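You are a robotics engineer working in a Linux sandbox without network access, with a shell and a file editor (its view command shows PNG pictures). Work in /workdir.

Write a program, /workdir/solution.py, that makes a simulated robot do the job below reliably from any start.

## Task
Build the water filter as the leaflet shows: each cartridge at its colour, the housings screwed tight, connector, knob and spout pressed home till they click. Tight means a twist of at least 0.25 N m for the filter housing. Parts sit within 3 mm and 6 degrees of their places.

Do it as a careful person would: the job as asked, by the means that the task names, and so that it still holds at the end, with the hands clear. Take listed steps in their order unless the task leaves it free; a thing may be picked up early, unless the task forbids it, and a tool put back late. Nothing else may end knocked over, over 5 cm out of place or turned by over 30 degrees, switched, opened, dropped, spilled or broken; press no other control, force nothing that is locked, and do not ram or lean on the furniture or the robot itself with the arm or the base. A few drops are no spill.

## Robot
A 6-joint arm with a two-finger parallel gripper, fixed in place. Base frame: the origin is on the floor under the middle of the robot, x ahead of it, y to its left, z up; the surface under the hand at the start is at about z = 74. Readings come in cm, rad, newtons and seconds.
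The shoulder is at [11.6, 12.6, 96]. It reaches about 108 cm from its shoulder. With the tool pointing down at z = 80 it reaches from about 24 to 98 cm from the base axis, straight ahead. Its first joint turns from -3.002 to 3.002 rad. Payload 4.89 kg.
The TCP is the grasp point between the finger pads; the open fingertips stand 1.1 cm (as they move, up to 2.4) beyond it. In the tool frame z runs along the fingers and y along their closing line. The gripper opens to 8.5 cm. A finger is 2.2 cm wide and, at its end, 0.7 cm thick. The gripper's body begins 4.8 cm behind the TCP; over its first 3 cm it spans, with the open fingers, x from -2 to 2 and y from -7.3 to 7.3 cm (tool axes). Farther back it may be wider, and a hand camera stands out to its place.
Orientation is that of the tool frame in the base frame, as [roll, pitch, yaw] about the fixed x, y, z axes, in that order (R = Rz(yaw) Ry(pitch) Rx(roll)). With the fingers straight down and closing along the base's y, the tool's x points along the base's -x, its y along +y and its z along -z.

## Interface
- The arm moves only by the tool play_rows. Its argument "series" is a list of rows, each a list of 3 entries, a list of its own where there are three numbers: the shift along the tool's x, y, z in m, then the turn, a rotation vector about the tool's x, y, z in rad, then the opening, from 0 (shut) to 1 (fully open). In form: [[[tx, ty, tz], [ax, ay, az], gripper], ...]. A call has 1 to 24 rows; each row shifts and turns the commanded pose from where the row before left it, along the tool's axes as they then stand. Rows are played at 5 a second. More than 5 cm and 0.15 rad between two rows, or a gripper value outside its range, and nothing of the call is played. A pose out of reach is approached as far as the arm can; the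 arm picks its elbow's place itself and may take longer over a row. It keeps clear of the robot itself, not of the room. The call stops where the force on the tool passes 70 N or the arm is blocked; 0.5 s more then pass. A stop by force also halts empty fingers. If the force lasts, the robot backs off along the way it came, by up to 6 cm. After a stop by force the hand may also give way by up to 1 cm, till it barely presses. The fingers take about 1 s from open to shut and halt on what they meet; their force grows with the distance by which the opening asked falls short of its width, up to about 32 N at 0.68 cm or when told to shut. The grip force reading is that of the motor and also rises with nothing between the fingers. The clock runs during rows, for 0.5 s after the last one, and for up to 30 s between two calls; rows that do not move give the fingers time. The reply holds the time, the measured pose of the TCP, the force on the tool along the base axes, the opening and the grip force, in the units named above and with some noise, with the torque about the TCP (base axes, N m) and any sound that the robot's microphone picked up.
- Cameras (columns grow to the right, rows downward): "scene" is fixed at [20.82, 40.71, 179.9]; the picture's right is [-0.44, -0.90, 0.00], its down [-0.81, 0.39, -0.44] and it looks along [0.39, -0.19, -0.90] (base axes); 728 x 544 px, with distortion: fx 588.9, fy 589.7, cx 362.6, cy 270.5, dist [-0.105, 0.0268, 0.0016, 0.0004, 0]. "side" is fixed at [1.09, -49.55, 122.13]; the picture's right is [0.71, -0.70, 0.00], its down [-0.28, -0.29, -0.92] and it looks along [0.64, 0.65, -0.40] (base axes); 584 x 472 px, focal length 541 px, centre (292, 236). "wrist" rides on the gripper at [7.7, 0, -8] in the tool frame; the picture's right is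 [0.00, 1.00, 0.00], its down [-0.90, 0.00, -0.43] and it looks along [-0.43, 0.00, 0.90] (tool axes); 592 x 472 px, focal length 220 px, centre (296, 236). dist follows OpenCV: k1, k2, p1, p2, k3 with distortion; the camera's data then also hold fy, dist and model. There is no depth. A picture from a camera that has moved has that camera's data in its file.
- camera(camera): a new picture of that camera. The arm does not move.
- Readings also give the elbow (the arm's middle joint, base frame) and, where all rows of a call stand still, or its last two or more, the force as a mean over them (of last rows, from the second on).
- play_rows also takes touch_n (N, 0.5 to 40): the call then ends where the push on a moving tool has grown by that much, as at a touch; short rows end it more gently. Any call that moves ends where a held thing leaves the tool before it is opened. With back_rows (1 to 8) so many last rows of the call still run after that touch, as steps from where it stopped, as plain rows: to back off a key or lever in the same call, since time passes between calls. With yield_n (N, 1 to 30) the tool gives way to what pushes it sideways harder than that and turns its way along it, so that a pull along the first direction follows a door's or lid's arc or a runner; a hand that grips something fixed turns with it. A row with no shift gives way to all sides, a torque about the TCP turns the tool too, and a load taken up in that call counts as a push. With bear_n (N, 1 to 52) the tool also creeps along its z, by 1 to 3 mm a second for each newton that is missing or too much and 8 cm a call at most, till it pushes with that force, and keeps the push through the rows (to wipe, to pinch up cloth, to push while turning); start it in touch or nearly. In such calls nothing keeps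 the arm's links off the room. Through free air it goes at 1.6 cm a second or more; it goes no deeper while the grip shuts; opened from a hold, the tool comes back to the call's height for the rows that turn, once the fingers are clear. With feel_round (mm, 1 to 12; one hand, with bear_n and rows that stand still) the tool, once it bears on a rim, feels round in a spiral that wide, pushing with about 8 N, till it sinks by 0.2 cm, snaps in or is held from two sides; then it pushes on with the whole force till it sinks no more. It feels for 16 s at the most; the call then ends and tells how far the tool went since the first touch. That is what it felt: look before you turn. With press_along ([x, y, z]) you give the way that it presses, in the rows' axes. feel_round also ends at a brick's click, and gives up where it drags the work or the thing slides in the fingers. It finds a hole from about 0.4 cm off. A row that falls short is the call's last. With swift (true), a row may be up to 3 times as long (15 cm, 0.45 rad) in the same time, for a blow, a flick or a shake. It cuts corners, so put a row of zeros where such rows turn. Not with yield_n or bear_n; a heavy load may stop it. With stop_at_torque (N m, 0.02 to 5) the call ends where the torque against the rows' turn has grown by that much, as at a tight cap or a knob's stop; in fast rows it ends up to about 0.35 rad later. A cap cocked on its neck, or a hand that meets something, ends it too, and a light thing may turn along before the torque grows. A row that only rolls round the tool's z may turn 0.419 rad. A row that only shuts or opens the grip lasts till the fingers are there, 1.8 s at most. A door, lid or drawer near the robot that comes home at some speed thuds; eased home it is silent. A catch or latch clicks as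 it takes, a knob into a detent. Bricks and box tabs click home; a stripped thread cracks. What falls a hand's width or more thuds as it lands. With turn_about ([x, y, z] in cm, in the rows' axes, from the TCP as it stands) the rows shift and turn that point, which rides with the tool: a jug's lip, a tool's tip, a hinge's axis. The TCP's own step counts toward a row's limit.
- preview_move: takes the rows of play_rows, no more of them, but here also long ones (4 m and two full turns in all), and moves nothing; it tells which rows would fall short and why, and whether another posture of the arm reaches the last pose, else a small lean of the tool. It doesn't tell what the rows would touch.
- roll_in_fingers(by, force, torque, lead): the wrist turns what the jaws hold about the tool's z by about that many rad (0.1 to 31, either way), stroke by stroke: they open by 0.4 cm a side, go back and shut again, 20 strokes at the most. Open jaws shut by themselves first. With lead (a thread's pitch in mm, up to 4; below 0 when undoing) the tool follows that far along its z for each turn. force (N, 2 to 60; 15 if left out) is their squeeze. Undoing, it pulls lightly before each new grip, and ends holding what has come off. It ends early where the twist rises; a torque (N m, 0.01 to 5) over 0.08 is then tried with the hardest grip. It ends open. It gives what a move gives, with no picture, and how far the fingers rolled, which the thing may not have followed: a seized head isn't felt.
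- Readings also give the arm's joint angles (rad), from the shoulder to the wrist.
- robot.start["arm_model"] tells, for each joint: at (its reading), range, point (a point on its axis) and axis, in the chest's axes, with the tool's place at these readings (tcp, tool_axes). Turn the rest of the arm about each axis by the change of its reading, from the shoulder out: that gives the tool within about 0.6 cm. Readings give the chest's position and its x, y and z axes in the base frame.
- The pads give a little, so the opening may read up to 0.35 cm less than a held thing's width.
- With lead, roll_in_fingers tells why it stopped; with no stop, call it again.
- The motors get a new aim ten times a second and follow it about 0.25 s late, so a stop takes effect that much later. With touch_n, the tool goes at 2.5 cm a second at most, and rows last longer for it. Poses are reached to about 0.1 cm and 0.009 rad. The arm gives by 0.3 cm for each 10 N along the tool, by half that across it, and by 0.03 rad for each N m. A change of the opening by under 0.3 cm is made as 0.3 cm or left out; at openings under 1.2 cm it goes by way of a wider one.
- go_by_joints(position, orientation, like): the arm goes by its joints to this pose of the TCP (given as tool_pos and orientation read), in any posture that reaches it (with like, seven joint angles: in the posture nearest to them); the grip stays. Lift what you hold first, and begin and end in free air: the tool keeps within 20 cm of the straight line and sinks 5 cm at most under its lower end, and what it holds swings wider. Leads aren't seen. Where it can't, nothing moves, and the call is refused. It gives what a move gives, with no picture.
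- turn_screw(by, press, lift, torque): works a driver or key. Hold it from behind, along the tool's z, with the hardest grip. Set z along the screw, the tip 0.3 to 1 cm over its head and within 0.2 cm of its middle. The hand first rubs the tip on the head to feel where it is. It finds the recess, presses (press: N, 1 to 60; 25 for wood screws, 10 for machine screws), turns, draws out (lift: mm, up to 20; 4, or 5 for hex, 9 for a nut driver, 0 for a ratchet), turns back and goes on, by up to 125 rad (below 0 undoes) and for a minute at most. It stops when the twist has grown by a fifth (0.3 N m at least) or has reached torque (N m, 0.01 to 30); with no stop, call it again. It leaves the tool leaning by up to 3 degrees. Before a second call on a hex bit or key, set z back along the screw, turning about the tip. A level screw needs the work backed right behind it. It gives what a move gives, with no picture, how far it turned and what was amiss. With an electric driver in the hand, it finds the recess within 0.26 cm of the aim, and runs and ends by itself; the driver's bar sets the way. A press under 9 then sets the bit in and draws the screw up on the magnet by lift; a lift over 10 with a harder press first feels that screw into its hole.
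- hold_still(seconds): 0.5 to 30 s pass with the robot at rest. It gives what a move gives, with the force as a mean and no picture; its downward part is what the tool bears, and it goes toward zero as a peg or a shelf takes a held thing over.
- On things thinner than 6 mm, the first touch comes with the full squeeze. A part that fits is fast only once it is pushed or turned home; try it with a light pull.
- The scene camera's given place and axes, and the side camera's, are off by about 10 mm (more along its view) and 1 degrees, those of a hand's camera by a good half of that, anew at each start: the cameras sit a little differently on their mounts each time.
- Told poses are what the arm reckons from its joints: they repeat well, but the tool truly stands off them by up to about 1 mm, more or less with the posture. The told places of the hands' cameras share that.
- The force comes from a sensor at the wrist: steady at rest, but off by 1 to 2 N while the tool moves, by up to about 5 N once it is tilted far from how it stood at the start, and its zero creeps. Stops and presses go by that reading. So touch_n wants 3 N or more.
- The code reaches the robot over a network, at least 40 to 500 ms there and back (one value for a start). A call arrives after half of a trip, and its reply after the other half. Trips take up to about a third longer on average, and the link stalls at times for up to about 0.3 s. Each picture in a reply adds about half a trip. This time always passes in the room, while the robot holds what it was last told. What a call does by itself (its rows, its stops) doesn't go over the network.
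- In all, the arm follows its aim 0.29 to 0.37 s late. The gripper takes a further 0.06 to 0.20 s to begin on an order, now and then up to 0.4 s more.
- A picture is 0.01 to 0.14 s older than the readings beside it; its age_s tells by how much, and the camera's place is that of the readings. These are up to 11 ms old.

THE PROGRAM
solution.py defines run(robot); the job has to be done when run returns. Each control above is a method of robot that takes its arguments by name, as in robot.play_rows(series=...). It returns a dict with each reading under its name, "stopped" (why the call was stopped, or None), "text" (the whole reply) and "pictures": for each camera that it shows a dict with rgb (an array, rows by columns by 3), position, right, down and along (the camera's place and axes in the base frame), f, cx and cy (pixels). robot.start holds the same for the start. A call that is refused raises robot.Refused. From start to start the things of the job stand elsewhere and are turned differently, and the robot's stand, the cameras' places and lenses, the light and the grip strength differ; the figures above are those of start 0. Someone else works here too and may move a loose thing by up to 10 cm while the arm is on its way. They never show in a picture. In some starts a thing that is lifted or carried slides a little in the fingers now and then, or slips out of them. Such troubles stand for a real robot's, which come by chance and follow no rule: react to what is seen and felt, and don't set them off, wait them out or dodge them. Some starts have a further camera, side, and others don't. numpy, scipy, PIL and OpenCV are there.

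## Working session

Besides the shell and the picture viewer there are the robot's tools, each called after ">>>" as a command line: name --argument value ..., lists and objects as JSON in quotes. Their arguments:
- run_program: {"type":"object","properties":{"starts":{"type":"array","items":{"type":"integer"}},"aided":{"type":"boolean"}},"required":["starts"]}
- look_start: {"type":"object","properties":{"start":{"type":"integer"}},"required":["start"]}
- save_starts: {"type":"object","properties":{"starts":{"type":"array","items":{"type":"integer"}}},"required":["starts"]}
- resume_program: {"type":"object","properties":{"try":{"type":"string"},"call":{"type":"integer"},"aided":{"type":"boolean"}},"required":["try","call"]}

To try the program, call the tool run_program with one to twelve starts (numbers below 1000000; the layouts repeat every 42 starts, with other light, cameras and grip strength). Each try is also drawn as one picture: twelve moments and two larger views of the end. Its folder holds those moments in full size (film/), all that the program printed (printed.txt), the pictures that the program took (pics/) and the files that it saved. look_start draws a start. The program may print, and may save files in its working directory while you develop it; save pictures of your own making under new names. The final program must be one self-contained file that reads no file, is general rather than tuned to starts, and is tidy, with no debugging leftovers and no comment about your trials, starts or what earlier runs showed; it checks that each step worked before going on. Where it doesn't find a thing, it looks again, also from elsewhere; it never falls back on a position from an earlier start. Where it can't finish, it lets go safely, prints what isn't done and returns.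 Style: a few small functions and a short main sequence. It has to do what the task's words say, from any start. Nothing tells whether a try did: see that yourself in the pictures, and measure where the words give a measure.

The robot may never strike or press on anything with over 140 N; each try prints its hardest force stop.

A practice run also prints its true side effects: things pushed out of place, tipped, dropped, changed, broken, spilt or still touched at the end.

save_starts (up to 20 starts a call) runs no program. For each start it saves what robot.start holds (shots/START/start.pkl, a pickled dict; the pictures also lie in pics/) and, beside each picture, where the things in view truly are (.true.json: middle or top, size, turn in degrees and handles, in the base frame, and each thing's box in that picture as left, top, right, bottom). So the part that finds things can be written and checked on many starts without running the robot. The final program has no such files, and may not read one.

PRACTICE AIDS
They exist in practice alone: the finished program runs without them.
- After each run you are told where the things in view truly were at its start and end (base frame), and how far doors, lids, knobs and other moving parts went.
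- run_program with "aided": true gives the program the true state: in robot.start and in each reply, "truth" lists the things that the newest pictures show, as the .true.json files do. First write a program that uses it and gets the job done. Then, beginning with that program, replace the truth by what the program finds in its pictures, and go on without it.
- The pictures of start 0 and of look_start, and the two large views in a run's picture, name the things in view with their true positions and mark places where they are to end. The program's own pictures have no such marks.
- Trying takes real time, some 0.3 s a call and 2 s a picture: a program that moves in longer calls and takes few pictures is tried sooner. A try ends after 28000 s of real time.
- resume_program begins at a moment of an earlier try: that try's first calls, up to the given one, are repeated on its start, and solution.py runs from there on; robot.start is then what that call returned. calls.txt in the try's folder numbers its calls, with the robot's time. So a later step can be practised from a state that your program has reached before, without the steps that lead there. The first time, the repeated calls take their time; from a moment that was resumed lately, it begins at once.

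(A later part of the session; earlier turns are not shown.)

```bash
cd /workdir/dev; wc -l src/*.py; cat src/10_geometry.py src/20_arm.py
```

```text
   89 src/10_geometry.py
  143 src/20_arm.py
  150 src/30_vision.py
  238 src/35_shapes.py
   59 src/40_find.py
  279 src/45_world.py
  180 src/50_plan.py
  250 src/60_look.py
  293 src/70_work.py
 1681 total
"""Builds the water filter: seals, cartridges, caps, housings, knob, connector, collar, spout.

Lengths are in cm, angles in rad and forces in N. A pose is a 4 x 4 matrix in the robot's base frame.
"""
from collections import namedtuple
from functools import lru_cache
from itertools import product

import cv2
import numpy as np
from scipy import ndimage
from scipy.spatial.transform import Rotation

X, Y, Z = np.eye(3)
TABLE = 74.0
BOARD = 1.0


class Setback(Exception):
    """A step went wrong in a way that another attempt may mend."""


# ---------------------------------------------------------------- geometry

def unit(v):
    return v / (np.linalg.norm(v, axis=-1, keepdims=True) + 1e-12)


def turn(vector):
    return Rotation.from_rotvec(vector).as_matrix()


def turn_vector(rotation):
    return Rotation.from_matrix(rotation).as_rotvec()


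def heading(angle):
    return np.array([np.cos(angle), np.sin(angle), 0.0])


def bearing(v):
    return np.arctan2(v[1], v[0])


def angle_between(a, b):
    return np.arccos(np.clip(unit(a) @ unit(b), -1, 1))


def pose(place=(0, 0, 0), rotation=np.eye(3)):
    matrix = np.eye(4)
    matrix[:3, :3], matrix[:3, 3] = rotation, place
    return matrix


FLIP = pose(rotation=np.diag([1.0, -1.0, -1.0]))


def inverse(frame):
    return pose(-frame[:3, 3] @ frame[:3, :3], frame[:3, :3].T)


def apply(frame, points):
    return np.asarray(points) @ frame[:3, :3].T + frame[:3, 3]


def shifted(frame, shift):
    return pose(frame[:3, 3] + shift, frame[:3, :3])


def swing(a, b):
    """The smallest rotation that takes direction a to direction b."""
    normal = np.cross(a, b)
    if np.linalg.norm(normal) < 1e-6:
        normal = np.cross(a, [0.6, 0.8, 0.01])
    return turn(unit(normal) * angle_between(a, b))


def along(place, axis):
    return pose(place, swing(Z, axis))


def between(a, b, share):
    rotation = a[:3, :3] @ turn(share * turn_vector(a[:3, :3].T @ b[:3, :3]))
    return pose(a[:3, 3] + share * (b[:3, 3] - a[:3, 3]), rotation)


def hand_down(yaw, lean=0.0):
    """Tool axes with the fingers down, the camera facing the bearing yaw and the fingers leaning that way."""
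    return turn(yaw * Z) @ turn(-lean * Y) @ np.diag([-1.0, 1.0, -1.0])


# ---------------------------------------------------------------- the arm

FULL_OPENING = 8.5
SHOULDER = np.array([6.0, 0.0, 96.0])
REACH = 80.8
ROLL_LIMIT = 2.95
HAND_BALLS = np.array([[8.3, 0, -9.7, 2.6], [5.3, 0, -12, 1.6], [-5, 0, -11.3, 2.5]] + [[0, 0, z, 4.1] for z in (-12.5, -15, -18, -21)])


def tip_depth(opening):
    """How far the fingertips stand beyond the TCP."""
    return np.sqrt(5.75 ** 2 - (opening / 2 - 0.57) ** 2) - 3.3


def wrist_joints(place, pointing):
    """The middles of the three wrist joints, from the forearm out, for a TCP and the way that the fingers point."""
    last = place - 24.2 * pointing
    span = last - SHOULDER
    side = heading(bearing(span) - np.arcsin(13.4 / max(np.hypot(*span[:2]), 14)) + np.pi / 2)
    middle = last - 10 * unit(np.cross(pointing, side))
    return np.array([middle - 13.4 * side, middle, last])


def roll_of(goal):
    """The last joint's angle at a tool pose."""
    _, middle, last = wrist_joints(goal[:3, 3], goal[:3, 2])
    return np.arctan2((last - middle) @ goal[:3, 1], (middle - last) @ goal[:3, 0])


def rolled(place, pointing, roll):
    """The tool pose with the last joint at a given angle."""
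    _, middle, last = wrist_joints(place, pointing)
    x = turn(roll * pointing) @ unit(middle - last)
    return pose(place, np.array([x, np.cross(pointing, x), pointing]).T)


def overreach(goal):
    return np.linalg.norm(wrist_joints(goal[:3, 3], goal[:3, 2])[0] - SHOULDER) - REACH


def arm_balls(tool):
    """Balls (x, y, z, radius) that cover the hand's body and camera, the wrist and the forearm, in that order."""
    first, middle, last = wrist_joints(tool[:3, 3], tool[:3, 2])
    span = np.linalg.norm(first - SHOULDER)
    way, part = (first - SHOULDER) / span, (42.5 ** 2 - 39.2 ** 2 + span ** 2) / (2 * span)
    elbow = SHOULDER + part * way + np.sqrt(max(42.5 ** 2 - part ** 2, 0)) * unit(Z - way[2] * way)
    links = [last, 1.3 * last - 0.3 * middle, middle, 1.2 * middle - 0.2 * first, (middle + first) / 2, *np.linspace(first, elbow, 8)]
    return np.vstack([np.c_[apply(tool, HAND_BALLS[:, :3]), HAND_BALLS[:, 3]], np.c_[links, np.full(len(links), 5.5)]])


def reachable(goal, spare=0.0):
    """Whether the arm gets there, with some room to spare between its own links."""
    if not 16 + 4 * spare - REACH < overreach(goal) < 0 or abs(roll_of(goal)) > ROLL_LIMIT - 0.05 * spare:
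        return False
    balls = arm_balls(goal)
    hand, forearm = balls[:len(HAND_BALLS)], balls[-8:]
    apart = np.linalg.norm(hand[:, None, :3] - forearm[:, :3], axis=2) - hand[:, 3:] - forearm[:, 3]
    return apart.min() > 0.3 + 0.5 * spare and (np.hypot(*(balls[:-7] - [*SHOULDER, 0])[:, :2].T) - balls[:-7, 3]).min() > 11 + spare


def drawn_in(goal, spare=0.0):
    """The pose, drawn level toward the robot as far as the arm's reach asks."""
    while overreach(goal) > -spare and np.hypot(*goal[:2, 3]) > 40:
        goal = shifted(goal, -0.4 * heading(bearing(goal[:3, 3] - SHOULDER)))
    return goal


def line(start, goal, step=4.3, swivel=0.13):
    """Poses along a straight move, on which the last joint turns evenly and so never passes its ends."""
    rolls = roll_of(start), roll_of(goal)
    tilt = turn_vector(swing(start[:3, 2], goal[:3, 2]))
    count = int(np.linalg.norm(goal[:3, 3] - start[:3, 3]) / step) + 1
    while True:
        poses = [start] + [rolled(start[:3, 3] + share * (goal[:3, 3] - start[:3, 3]), turn(share * tilt) @ start[:3, 2],
                                  rolls[0] + share * (rolls[1] - rolls[0])) for share in np.arange(1, count + 1) / count]
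        widest = max(np.linalg.norm(turn_vector(a[:3, :3].T @ b[:3, :3])) for a, b in zip(poses, poses[1:]))
        if widest <= swivel:
            return poses[1:]
        count = max(count + 1, int(count * widest / swivel))


class Arm:
    """Plays poses as rows, and keeps the commanded pose and the latest readings."""

    def __init__(self, robot):
        self.robot = robot
        self.asked, self.clicks = FULL_OPENING, 0
        self.read(robot.start)
        self.aim = self.pose

    def read(self, reply):
        self.reply = reply
        self.pose = pose(reply["tool_pos"], Rotation.from_euler("xyz", reply["orientation"]).as_matrix())
        self.opening, self.twist = reply["opening"], reply["wrist_torque"][2]
        self.clicks += "snap" in reply["text"] or "click" in reply["text"]

    def play(self, poses, **options):
        """Plays one row for each pose. Returns why it stopped, or None."""
        for first in range(0, len(poses), 24):
            rows = []
            for goal in poses[first:first + 24]:
                change = inverse(self.aim) @ goal
                rows.append([(change[:3, 3] / 100).tolist(), turn_vector(change[:3, :3]).tolist(), float(self.asked / FULL_OPENING)])
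                self.aim = goal
            self.read(self.robot.play_rows(series=rows, **options))
            astray = "bear_n" not in options and (np.linalg.norm(self.pose[:3, 3] - self.aim[:3, 3]) > 0.8
                                                  or np.abs(self.pose - self.aim)[:3, :3].max() > 0.03)
            stop = self.reply["stopped"] or ("the arm fell short" if astray else None)
            self.aim = self.pose if stop or "bear_n" in options else between(self.aim, self.pose, 0.6)
            if stop:
                return stop
        return None

    def move(self, *goals):
        """Goes through free air, with a short rest at each corner."""
        poses = [self.aim]
        for goal in goals:
            if not np.allclose(goal, poses[-1], atol=1e-3):
                poses += line(poses[-1], goal) + [goal]
        stop = self.play(poses[1:] or poses)
        if stop:
            raise Setback(f"a move was cut short ({stop})")

    def settle(self, goal):
        """Goes to a pose, and corrects what is left of the arm's own error."""
        self.move(goal)
        if np.linalg.norm((self.pose - goal)[:2, 3]) > 0.06:
            self.move(goal)

    def feel(self, goal, force, step=0.5):
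        """Goes slowly toward a pose. Returns whether something met the hand on the way."""
        return bool(self.play(line(self.aim, goal, step) + [goal], touch_n=force))

    def roll(self, angle, pace, **options):
        """Turns the tool about its own axis."""
        count = int(abs(angle) / pace) + 1
        return self.play([self.aim @ pose(rotation=turn(angle * k / count * Z)) for k in range(1, count + 1)], **options)

    def grip(self, opening):
        self.asked = min(opening, FULL_OPENING)
        self.play([self.aim])
```

```bash
cd /workdir/dev; cat src/60_look.py
```

```text
# ---------------------------------------------------------------- looking

class Job:
    """The arm, its camera's mount, the world as last seen, and what is held: how, and for which pose on the base."""

    def __init__(self, robot):
        self.robot, self.arm, self.world = robot, Arm(robot), World()
        self.mount = inverse(self.arm.pose) @ camera_pose(robot.start["pictures"]["wrist"])
        self.held, self.grip, self.seat, self.surveyed = None, None, None, False

    def snap(self):
        view = View(self.robot.camera(camera="wrist")["pictures"]["wrist"], self.arm.pose, self.mount, self.arm.opening)
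        if self.held:
            self.held.pose = self.arm.pose @ self.grip
        if self.surveyed:
            view.table = table_tint(self.world, view)
        return view

    def hand_points(self):
        points = finger_points(max(self.arm.opening, self.arm.asked))[::2]
        return np.vstack([points, apply(self.grip, self.held.shape.outline(100 * X)[0][::4])]) if self.held else points

    def travel(self, goal):
        self.arm.move(*plan_way(self.world, self.arm.aim, goal, self.hand_points(), self.held))

    def look(self, place, eye):
        self.travel(plan_look(self.world, self.mount, place, eye, self.hand_points(), self.held))
        return self.snap()

    def look_round(self, place, height, offsets):
        """Pictures of a place from above it, offset by (away from the robot, to its left)."""
        axes = turn(bearing(place - SHOULDER) * Z)
        return [self.look(place, [*place[:2], TABLE + height] + axes @ [*offset, 0]) for offset in offsets]

    def peer(self, place, rotation, distance):
        """A picture with a place in its middle, from a height at which nothing can be in the way."""
        self.arm.move(drawn_in(pose(place - rotation @ apply(self.mount, distance * Z), rotation)))
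        return self.snap()


BASE_SLACK = (1, 1, 0.15, 0.003, 0.003, 0.05)


def base_guesses(job):
    """Places where the base may be: first from the start's pictures, then all along the table."""
    pictures, table = job.robot.start["pictures"], Plan(pose(TABLE * Z), (25, -60), (95, 70), 0.6)
    views = [View(pictures["wrist"], job.arm.pose, job.mount, job.arm.opening), View(pictures["scene"])]
    found = [find_wire(FURNISHINGS["base"][0], [view], table, np.arange(-2.9, 0, 0.05), 1.5) for view in views]
    return [frame[:3, 3] for frame, match in sorted(found, key=lambda f: -f[1]) if match] + [[60, y, TABLE] for y in (0, 30, -30)]


def calibrate(job, base, first):
    """Looks at the base from several sides, and so learns both its pose and how the camera sits on the hand."""
    wire, middle, yaw = FURNISHINGS["base"][0], apply(base, [-2, 0, 4]), bearing(base[:3, 1])
    views = [first] + [job.peer(middle, hand_down(yaw + swerve, lean), 26) for swerve, lean in ((-1.57, -0.3), (0, 0.25), (1.57, -0.3))]
    near = Plan(pose([*base[:2, 3], TABLE], base[:3, :3]), (-4.4, -4.4), (4.5, 4.5), 0.4)
    seen = [find_wire(wire, [view], near, np.arange(-0.1, 0.11, 0.025), 1.5) for view in views]
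    if min(match for _, match in seen) < 0.3:
        return views, 0.0
    rows = np.vstack([np.c_[np.eye(3), -view.pose[:3, :3]] for view in views] + [10 * np.eye(6)[2]])
    found = np.linalg.lstsq(rows, np.r_[np.concatenate([frame[:3, 3] for frame, _ in seen]), 10 * TABLE], rcond=None)[0]
    mount = job.mount @ pose(found[3:])
    for view in views:
        view.place(view.tool @ mount)
    base, match, mount = fit(BASE, pose(found[:3], base[:3, :3]), views, BASE_SLACK, (8, 6, 5, 4, 3, 2, 1.5), mount)
    if match > 0.5:
        job.world.frames["base"], job.mount = base, mount
    return views, match


def find_base(job):
    job.arm.move(drawn_in(shifted(job.arm.aim, max(TABLE + 32 - job.arm.aim[2, 3], 0) * Z)))
    for place in base_guesses(job):
        view = job.peer(np.array([*place[:2], TABLE + 4]), hand_down(bearing(place) / 2, -0.3), 38)
        around = Plan(pose([*place[:2], TABLE]), (-25, -30), (25, 30), 0.5)
        base, match = find_wire(FURNISHINGS["base"][0], [view], around, np.arange(-2.9, 0, 0.04), 1.5)
        if match > 0.45:
            views, match = calibrate(job, pose([*base[:2, 3], TABLE], turn(bearing(base[:3, 0]) * Z)), view)
            if match > 0.5:
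                return views
    raise Setback("the filter's base was not found")


def survey(job):
    """Pictures of the whole work place from a safe height."""
    base, views = job.world.frames["base"], []
    places = [(-21, -6, -0.3), (-42, -6, -0.3)] + [(x, 12, 0) for x in (-42, -21, 0, 20, 38)] + [(x, -6, -0.3) for x in (38, 20, 0)]
    for x, y, lean in places:
        goal = drawn_in(pose(apply(base, [x, y, 24]), hand_down(bearing(base[:3, 1]), lean)))
        job.travel(goal) if job.surveyed else job.arm.move(goal)
        views.append(job.snap())
    return views


def find_furnishings(world, views):
    """Finds the boards, and the things beside them that the arm has to keep clear of."""
    regions = {"seal board": ((-50, -22), (-20, 28)), "spout board": ((20, -22), (50, 28)), "leaflet": ((-25, 5), (25, 32)),
               "basket": ((45, -22), (75, 28)), "wall": ((-85, 0), (-46, 1))}
    for name, (low, high) in regions.items():
        frame, match = find_wire(FURNISHINGS[name][0], views, Plan(world.frames["base"], low, high, 0.4), np.arange(-0.4, 0.41, 0.025))
        if match > 0.25:
            world.frames[name] = frame
    for view in views:
        view.table = table_tint(world, view)


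def find_missing(world, views, plan, least):
    find_parts(world, views, plan, [name for name in KINDS if world.missing(name) and name != "spout"], least)
    if world.missing("spout") and "spout board" in world.frames:
        spout = find_spout(world, views)
        if spout.score > 0.3:
            world.parts.append(spout)


def whole_table(world):
    return Plan(world.frames["base"], (-66, -38), (56, 42), 0.4)


def take_stock(job):
    views = find_base(job) + survey(job)
    world = job.world
    world.frames["base"], _, job.mount = fit(BASE, world.frames["base"], views, BASE_SLACK, (5, 4, 4, 3, 3, 2, 1.5, 1.5), job.mount)
    find_furnishings(world, views)
    find_missing(world, views, whole_table(world), 0.35)
    job.surveyed = True


def search_near(job, place):
    """Looks for the missing parts around a place."""
    views = job.look_round(place, 30, [(-8, 9), (2, 9), (2, -9), (-8, -9)])
    forget_the_gone(job.world, views)
    find_missing(job.world, views, Plan(pose([*place[:2], job.world.frames["base"][2, 3]]), (-20, -20), (20, 20), 0.4), 0.45)


def search_everywhere(job):
    views = survey(job)
    find_furnishings(job.world, views)
    job.world.parts = [part for part in job.world.parts if part.fitted]
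    find_missing(job.world, views, whole_table(job.world), 0.35)


def forget_the_gone(world, views, but=None):
    """Drops the loose parts that should be plain in all of the pictures but are not there. Returns them."""
    gone = []
    for part in [part for part in world.parts if not part.fitted and part is not but and part.shape is not SPOUT]:
        middle = part.place[None]
        plain = [view for view in views if view.shows(apply(part.pose, part.shape.core)).all() and np.linalg.norm(view.eye - middle) < 38
                 and world.room(np.linspace(view.eye, part.place, 40)[:-2], part).min() > 0.3]
        if len(plain) > 1 and examine(part.name, part.pose, plain, world.covers(part.place, part)).score < 0.25:
            world.parts.remove(part)
            gone.append(part)
    return gone


def inspect(job, part):
    """Looks closely at a part and its neighbours. Returns the pictures, or None where something had been moved."""
    world = job.world
    views = job.look_round(part.place, 21 + 0.6 * (part.place[2] - TABLE) + 8 * (part.shape is SPOUT), [(-3, 7), (-3, -7)])
    seen = examine(part.name, part.pose, views) if part.shape is SPOUT else polish(world, part, views)
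    gone = forget_the_gone(world, views, part)
    if seen.score > (0.3 if part.shape is SPOUT else 0.45):
        part.pose = seen.pose
    else:
        world.parts.remove(part)
        gone.append(part)
    for lost in gone:
        if world.missing(lost.name):
            search_near(job, lost.place)
    return None if gone else views


def follow_base(job, views, slack=(0.1, 0.1, 0.05, 0.001, 0.001, 0.005), reaches=(4, 3, 2, 1.5), start=None):
    """Brings the base's pose and that of the parts on it up to date. Returns whether the pictures show it there."""
    world, before = job.world, job.world.frames["base"]
    covers = [(part.shape, part.pose) for part in world.parts if np.linalg.norm(part.place - before[:3, 3]) < 25]
    base, match, _ = fit(BASE, before if start is None else start, views, slack, reaches, covers=covers)
    if match > 0.4:
        world.frames["base"] = base
        for part in world.parts:
            part.pose = base @ inverse(before) @ part.pose if part.fitted else part.pose
    return match > 0.4


def refind_base(job):
    """Looks for the base around where it was. Returns the pictures."""
    before = job.world.frames["base"]
    views = job.look_round(before[:3, 3], 36, [(-6, 10), (-6, -10)])
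    base, _ = find_wire(FURNISHINGS["base"][0], views, Plan(before, (-15, -15), (15, 15), 0.4), np.arange(-0.8, 0.81, 0.025))
    if base is None or not follow_base(job, views, BASE_SLACK, start=base):
        raise Setback("the filter's base was not seen")
    return views


def pad_axes(tool):
    """Three directions as columns: level along the pads, across them, and down along them."""
    level = unit(np.cross(tool[:3, 1], Z))
    return np.c_[level, tool[:3, 1], np.cross(tool[:3, 1], level)]


def grip_slack(job, scale=1.0):
    """How far the held part may have moved in the fingers, as a covariance. The pads leave it mainly their own plane."""
    ways, free = pad_axes(job.arm.pose), 1.0 if job.held.shape is SEAL else 0.15
    pinch = apply(job.arm.pose, (tip_depth(job.arm.opening) - 1) * Z)
    axes = np.kron(np.eye(2), ways)
    axes[:3, 3:] = np.cross(ways.T, job.held.place - pinch).T
    return axes @ np.diag(np.square([0.05 * scale, 0.12 * free, 0.15 * scale, 0.04 * free, 0.04, 0.04 * free])) @ axes.T


def follow_grip(job, view):
    """Sees how the part sits in the fingers. That it has slid far is believed only where the picture is clearly for it."""
    part, (level, _, down) = job.held, pad_axes(view.tool).T
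    best = kept = examine(part.name, part.pose, [view], slack=grip_slack(job), reaches=(7, 5, 4, 3, 2, 1.5))
    for aside, sag in product((0, -0.5, 0.5), np.arange(-0.7, 2.5, 0.35)):
        guess = shifted(part.pose, aside * level + sag * down)
        option = examine(part.name, guess, [view], slack=grip_slack(job, 1.5), reaches=(5, 4, 3, 2, 1.5))
        option.score -= 0.5 * angle_between(option.axis, part.axis) + 0.2 * abs((option.place - part.place) @ level)
        if option.score > max(best.score, 1.15 * kept.score + 0.05) and share_on_pads(part.name, inverse(view.tool) @ option.pose) > 0.15:
            best = option
    if best.score > 0.25:
        part.pose, job.grip = best.pose, inverse(view.tool) @ best.pose


def sits_right(job, step, part, views):
    """Whether the pictures show a part at the place where a step leaves it."""
    upright = swing(part.axis * np.sign(part.axis[2]), Z) @ part.pose[:3, :3]
    home = pose(apply(job.world.frames["base"], step.home), upright)
    seen = examine(part.name, home, views, job.world.covers(home[:3, 3], part), (0.15, 0.15, 0.3, 0.06, 0.06, 0.06))
    right = seen.score > 0.3 and np.linalg.norm(seen.place - home[:3, 3]) < 0.3 and abs(seen.axis[2]) > np.cos(0.09)
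    part.pose = home if right or seen.score < 0.3 else seen.pose
    return right


def confirm(job, step, part, views):
    """Checks that a part sits right, with a closer look in doubt."""
    if sits_right(job, step, part, views):
        return True
    return sits_right(job, step, part, job.look_round(part.place, 20 + step.home[2], [(-7, 8), (-7, -8)]))


def audit(job):
    """Checks that the topmost part on each neck still sits right, unless it is a housing. If not, its step is open again."""
    views = refind_base(job)
    for neck in NECKS:
        stack = [part for part in job.world.parts if part.fitted and part.fitted.home[0] == neck[0]]
        for part in sorted(stack, key=lambda part: -part.place[2] - part.shape.top):
            if part.name == "housing" or confirm(job, part.fitted, part, views):
                break
            part.fitted = None
```

```bash
cd /workdir/dev; cat src/70_work.py
```

```text
# ---------------------------------------------------------------- handling

def choose_grasp(job, step):
    """Finds a loose part of the step's kind and a way to take it. Returns the grasp and close pictures of the part."""
    world, awkward = job.world, []
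    for _ in range(8):
        loose = [part for part in world.parts if part.name == step.name and not part.fitted and part not in awkward]
        if not loose:
            if awkward and not world.missing(step.name):
                raise Setback(f"the {step.name} lies where it can't be gripped")
            search_everywhere(job)
            continue
        home = apply(world.frames["base"], step.home)
        part = min(loose, key=lambda part: (np.linalg.norm(part.place - home) > 5, abs(part.axis[2]) < 0.7, np.linalg.norm(part.place - SHOULDER)))
        views = inspect(job, part)
        if views:
            grasp = plan_grasp(world, part, step)
            if grasp.tool is not None:
                return grasp, views
            awkward.append(part)
    raise Setback(f"the {step.name} was not found")


def holding(job):
    return job.held is not None and job.arm.opening > KINDS[job.held.name].width - 0.4


def check_hold(job):
    if not holding(job):
        raise Setback(f"the {job.held.name} slipped out of the fingers")


def draw_out(job, way):
    """Lifts the held part, but lets go of it where it is stuck."""
    stuck, name = job.arm.feel(shifted(job.arm.aim, way), 10), job.held.name
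    check_hold(job)
    if stuck:
        let_go(job)
        raise Setback(f"the {name} is stuck")


def pick(job, grasp, views):
    arm, part, width = job.arm, grasp.part, KINDS[grasp.part.name].width
    arm.asked = min(width + grasp.gap, FULL_OPENING)
    job.travel(drawn_in(shifted(grasp.tool, HOVER * Z)))
    view, covers = job.snap(), job.world.covers(part.place, part)
    slack = (0.1, 0.1, 0.04, 0.01, 0.01, 0.01)
    seen = examine(part.name, part.pose, views + [view], covers, slack, (4, 3, 2, 1.5))
    if colour_match(part.name, seen.pose, [view]) < 0.15 or examine(part.name, seen.pose, [view], covers, slack, (3, 2)).score < 0.2:
        raise Setback(f"the {part.name} is no longer there")
    change = seen.pose @ inverse(part.pose)
    goal, frame = change @ grasp.tool, change @ grasp.tool @ grasp.grip
    arm.settle(shifted(goal, min(HOVER - 1, part.shape.radius * 2 + 1) * Z))
    if arm.feel(shifted(goal, -0.22 * Z * (part.shape is SEAL)), 4) and np.linalg.norm(arm.pose[:3, 3] - goal[:3, 3]) > 0.3:
        raise Setback(f"the fingers met something on their way to the {part.name}")
    arm.grip(max(width - 1.2, 0))
    if abs(arm.opening - width) > 0.4:
        raise Setback(f"the fingers did not get the {part.name}")
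    job.held, job.grip = part, inverse(arm.pose) @ frame
    job.grip[1, 3] = grasp.grip[1, 3]
    draw_out(job, 2.5 * (seen.axis if part.shape is SPOUT else Z))


def tool_for(job, frame, above=0.0):
    """The tool pose that puts the held part at a frame, or some way above it."""
    return shifted(frame @ inverse(job.grip), above * Z)


def let_go(job, rise=HOVER):
    arm, part = job.arm, job.held
    part.pose = arm.pose @ job.grip
    arm.grip(KINDS[part.name].width + 0.9)
    job.held = None
    arm.move(shifted(arm.aim, 0.5 * Z), drawn_in(shifted(arm.aim, rise * Z)))


def set_down(job, goal):
    """Sets the held part on the table."""
    job.travel(tool_for(job, goal, 4))
    check_hold(job)
    follow_grip(job, job.snap())
    job.arm.move(tool_for(job, goal, 0.8))
    job.arm.feel(tool_for(job, goal, -0.6), 3, 0.2)
    check_hold(job)
    let_go(job)


def fetch(job, step):
    """Ends with a part in the hand, held so that it can go to its seat."""
    for _ in range(4):
        grasp, views = choose_grasp(job, step)
        pick(job, grasp, views)
        if grasp.seats:
            job.seat = inverse(job.world.frames["base"]) @ grasp.goal
            return
        set_down(job, grasp.goal)
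    raise Setback(f"the {step.name} could not be turned upright")


# ---------------------------------------------------------------- fitting the parts

def line_up(job, step):
    """Brings the held part just over its seat, by what the camera sees of both. Returns the seat's pose."""
    frames = job.world.frames
    for above, go in ((step.lead + 5, job.travel), (step.lead + 1.2, job.arm.move)):
        go(tool_for(job, frames["base"] @ job.seat, above))
        check_hold(job)
        view = job.snap()
        follow_grip(job, view)
        if not follow_base(job, [view]):
            refind_base(job)
            job.travel(tool_for(job, frames["base"] @ job.seat, step.lead + 5))
        tool = tool_for(job, frames["base"] @ job.seat)
        if body_clearance(job.world, tool, job.held) < 0.2 or not reachable(tool):
            raise Setback(f"the {step.name} has turned in the fingers")
    job.arm.settle(tool_for(job, frames["base"] @ job.seat, step.lead + 0.4))
    return frames["base"] @ job.seat


def short_of(job, goal):
    """How far the held part stands above a pose."""
    return (job.arm.pose @ job.grip)[2, 3] - goal[2, 3]


def insert(job, step, goal, spiral):
    """Lowers the held part into its seat, and presses it till it clicks where it is that kind. Returns whether it is home."""
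    arm, clicks = job.arm, job.arm.clicks
    met = arm.feel(tool_for(job, goal, step.lead - 0.8), 4, 0.2)
    check_hold(job)
    if step.push and not met:
        arm.feel(tool_for(job, goal), 4, 0.3)
    if step.push or met and short_of(job, goal) > step.lead - 0.55:
        arm.play([arm.aim] * 4, bear_n=step.push or 6, feel_round=spiral, press_along=(-arm.aim[2, :3]).tolist())
    if step.push:
        return arm.clicks > clicks
    if short_of(job, goal) > 0.25 or not met:
        arm.feel(shifted(arm.aim, -(short_of(job, goal) + 0.3) * Z), 4, 0.4)
    check_hold(job)
    return short_of(job, goal) < 0.35


def drop_seal(job, goal):
    """Hooks the seal's far side over the neck, and lowers it till the inner finger nearly touches the rim."""
    outward = unit((goal[:3, 3] - tool_for(job, goal)[:3, 3]) * [1, 1, 0])
    dipped = pose(goal[:3, 3] - 0.4 * Z, turn(0.12 * np.cross(Z, outward)) @ goal[:3, :3])
    job.arm.settle(tool_for(job, shifted(dipped, 0.08 * outward), 0.7))
    job.arm.feel(tool_for(job, shifted(dipped, 0.08 * outward), 0.15), 3, 0.2)
    job.arm.feel(tool_for(job, dipped, -0.2), 3, 0.1)


def seat(job, step):
    """Puts the held part in its seat, lining it up anew where it does not go in."""
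    if step.name == "seal":
        return drop_seal(job, line_up(job, step))
    for spiral in (3, 4, 5):
        goal = line_up(job, step)
        if insert(job, step, goal, spiral):
            return
        draw_out(job, max(step.lead + 1 - short_of(job, goal), 1) * Z)
    raise Setback(f"the {step.name} did not go home")


def grip_housing(job, place, roll):
    """Turns the open hand to one end of its range, and takes a housing by its top. Returns the twist that reads idle."""
    arm = job.arm
    arm.grip(KINDS["housing"].width + 1.0)
    arm.move(rolled(place + 4.0 * Z, -Z, roll_of(arm.aim)))
    arm.roll(roll - roll_of(arm.aim), 0.41)
    idle = arm.twist
    arm.grip(0)
    if abs(arm.opening - KINDS["housing"].width) > 0.4:
        raise Setback("the fingers did not get the housing")
    return idle


def tighten(job, idle):
    """Turns slowly till the housing resists, then in small steps. Returns whether it is tight, or the wrist at its end."""
    arm, met = job.arm, False
    for _ in range(40):
        if arm.twist - idle > TIGHT or roll_of(arm.pose) > 2.8:
            break
        met = met or arm.twist - idle > 0.15
        if met:
            arm.roll(0.02, 0.03, bear_n=12)
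        else:
            met = bool(arm.roll(min(0.7, 2.85 - roll_of(arm.pose)), 0.03, bear_n=12, stop_at_torque=0.15))
    return arm.twist - idle > TIGHT


def screw(job, place):
    """Screws down a housing that stands on its neck, stroke by stroke. Where it binds early, it is undone again."""
    arm, turned, tight = job.arm, 0.0, False
    while not tight and turned < 2 * THREAD_TURN:
        idle = grip_housing(job, place - min(turned, THREAD_TURN) * THREAD_PITCH / (2 * np.pi) * Z, -2.8)
        quick = min(5.6, THREAD_TURN - 1.5 - turned)
        if quick < 1 or arm.roll(quick, 0.35, bear_n=6, stop_at_torque=0.2) or quick < 5:
            tight = tighten(job, idle)
        turned += roll_of(arm.pose) + 2.8
    if tight and turned > 0.7 * THREAD_TURN:
        return arm.grip(KINDS["housing"].width + 1.0)
    for _ in range(int(turned / 5.6) + 1 if tight else 0):
        grip_housing(job, place, 2.8)
        arm.roll(-5.6, 0.35)
    raise Setback("the housing did not take its thread")


def fit_part(job, step):
    """Does one step. A click or the twist proves the parts that go fast; the others are checked with the camera."""
    if not job.held:
        fetch(job, step)
    part = job.held
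    seat(job, step)
    if step.name == "housing":
        let_go(job, 0.5)
        screw(job, seat_of(job.world, step)[:3, 3])
        job.arm.move(shifted(job.arm.aim, HOVER * Z))
    else:
        let_go(job)
    view = job.snap()
    if step.push or step.name == "housing":
        part.pose, part.fitted = job.world.frames["base"] @ pose(step.home, job.seat[:3, :3]), step
        follow_base(job, [view], (0.3, 0.3, 0.05, 0.001, 0.001, 0.03), (8, 6, 4, 3, 2, 1.5))
    elif confirm(job, step, part, [view]):
        part.fitted = step
    else:
        raise Setback(f"the {step.name} does not sit right")


def put_aside(job):
    """Stands the held part on the bench, or the spout in its holder."""
    part, frame = job.held, job.arm.pose @ job.grip
    place = apply(job.world.frames["spout board"], SPOUT_HOLDER) if part.shape is SPOUT else bench(job.world, part) - part.shape.bottom * Z
    set_down(job, pose(place, swing(frame[:3, 2], Z) @ frame[:3, :3]))


def recover(job):
    """Frees the hand after a setback. A part that is still held is put aside, and one that was lost is looked for."""
    arm, part, place = job.arm, job.held, job.arm.pose[:3, 3] * [1, 1, 0] + TABLE * Z
    arm.grip(arm.asked)
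    if not holding(job):
        job.held = None
        job.world.parts = [other for other in job.world.parts if other is not part]
        arm.grip(arm.opening + 1.0)
    arm.move(drawn_in(shifted(arm.aim, 3 * Z)))
    if job.held and part.shape is not SPOUT:
        put_aside(job)
    elif part and not job.held:
        search_near(job, place)
        audit(job)


def open_steps(job):
    return [step for step in STEPS if not any(part.fitted is step for part in job.world.parts)]


def build(job):
    """Takes the steps in their order, with several attempts at each."""
    failures, upset, checked = 0, False, False
    while open_steps(job):
        try:
            if upset:
                recover(job)
            if open_steps(job)[0].name == "housing" and not checked:
                audit(job)
                checked = True
            fit_part(job, open_steps(job)[0])
            failures, upset = 0, False
        except (Setback, job.robot.Refused):
            failures, upset = failures + 1, True
            if failures > 6:
                raise


def withdraw(job):
    """Puts down what the hand still holds, and takes the hand away from the work."""
    if holding(job):
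        put_aside(job)
    if job.surveyed:
        job.travel(pose(apply(job.world.frames["base"], [0, -12, 30]), hand_down(0)))


def run(robot):
    job = Job(robot)
    for stage in ((take_stock, build), (withdraw,)):
        try:
            for work in stage:
                work(job)
        except (Setback, robot.Refused) as reason:
            print(f"Stopped because {reason}.")
    left = open_steps(job)
    print(f"Not done: {', '.join(step.name for step in left)}." if left else "The filter is built.")
```

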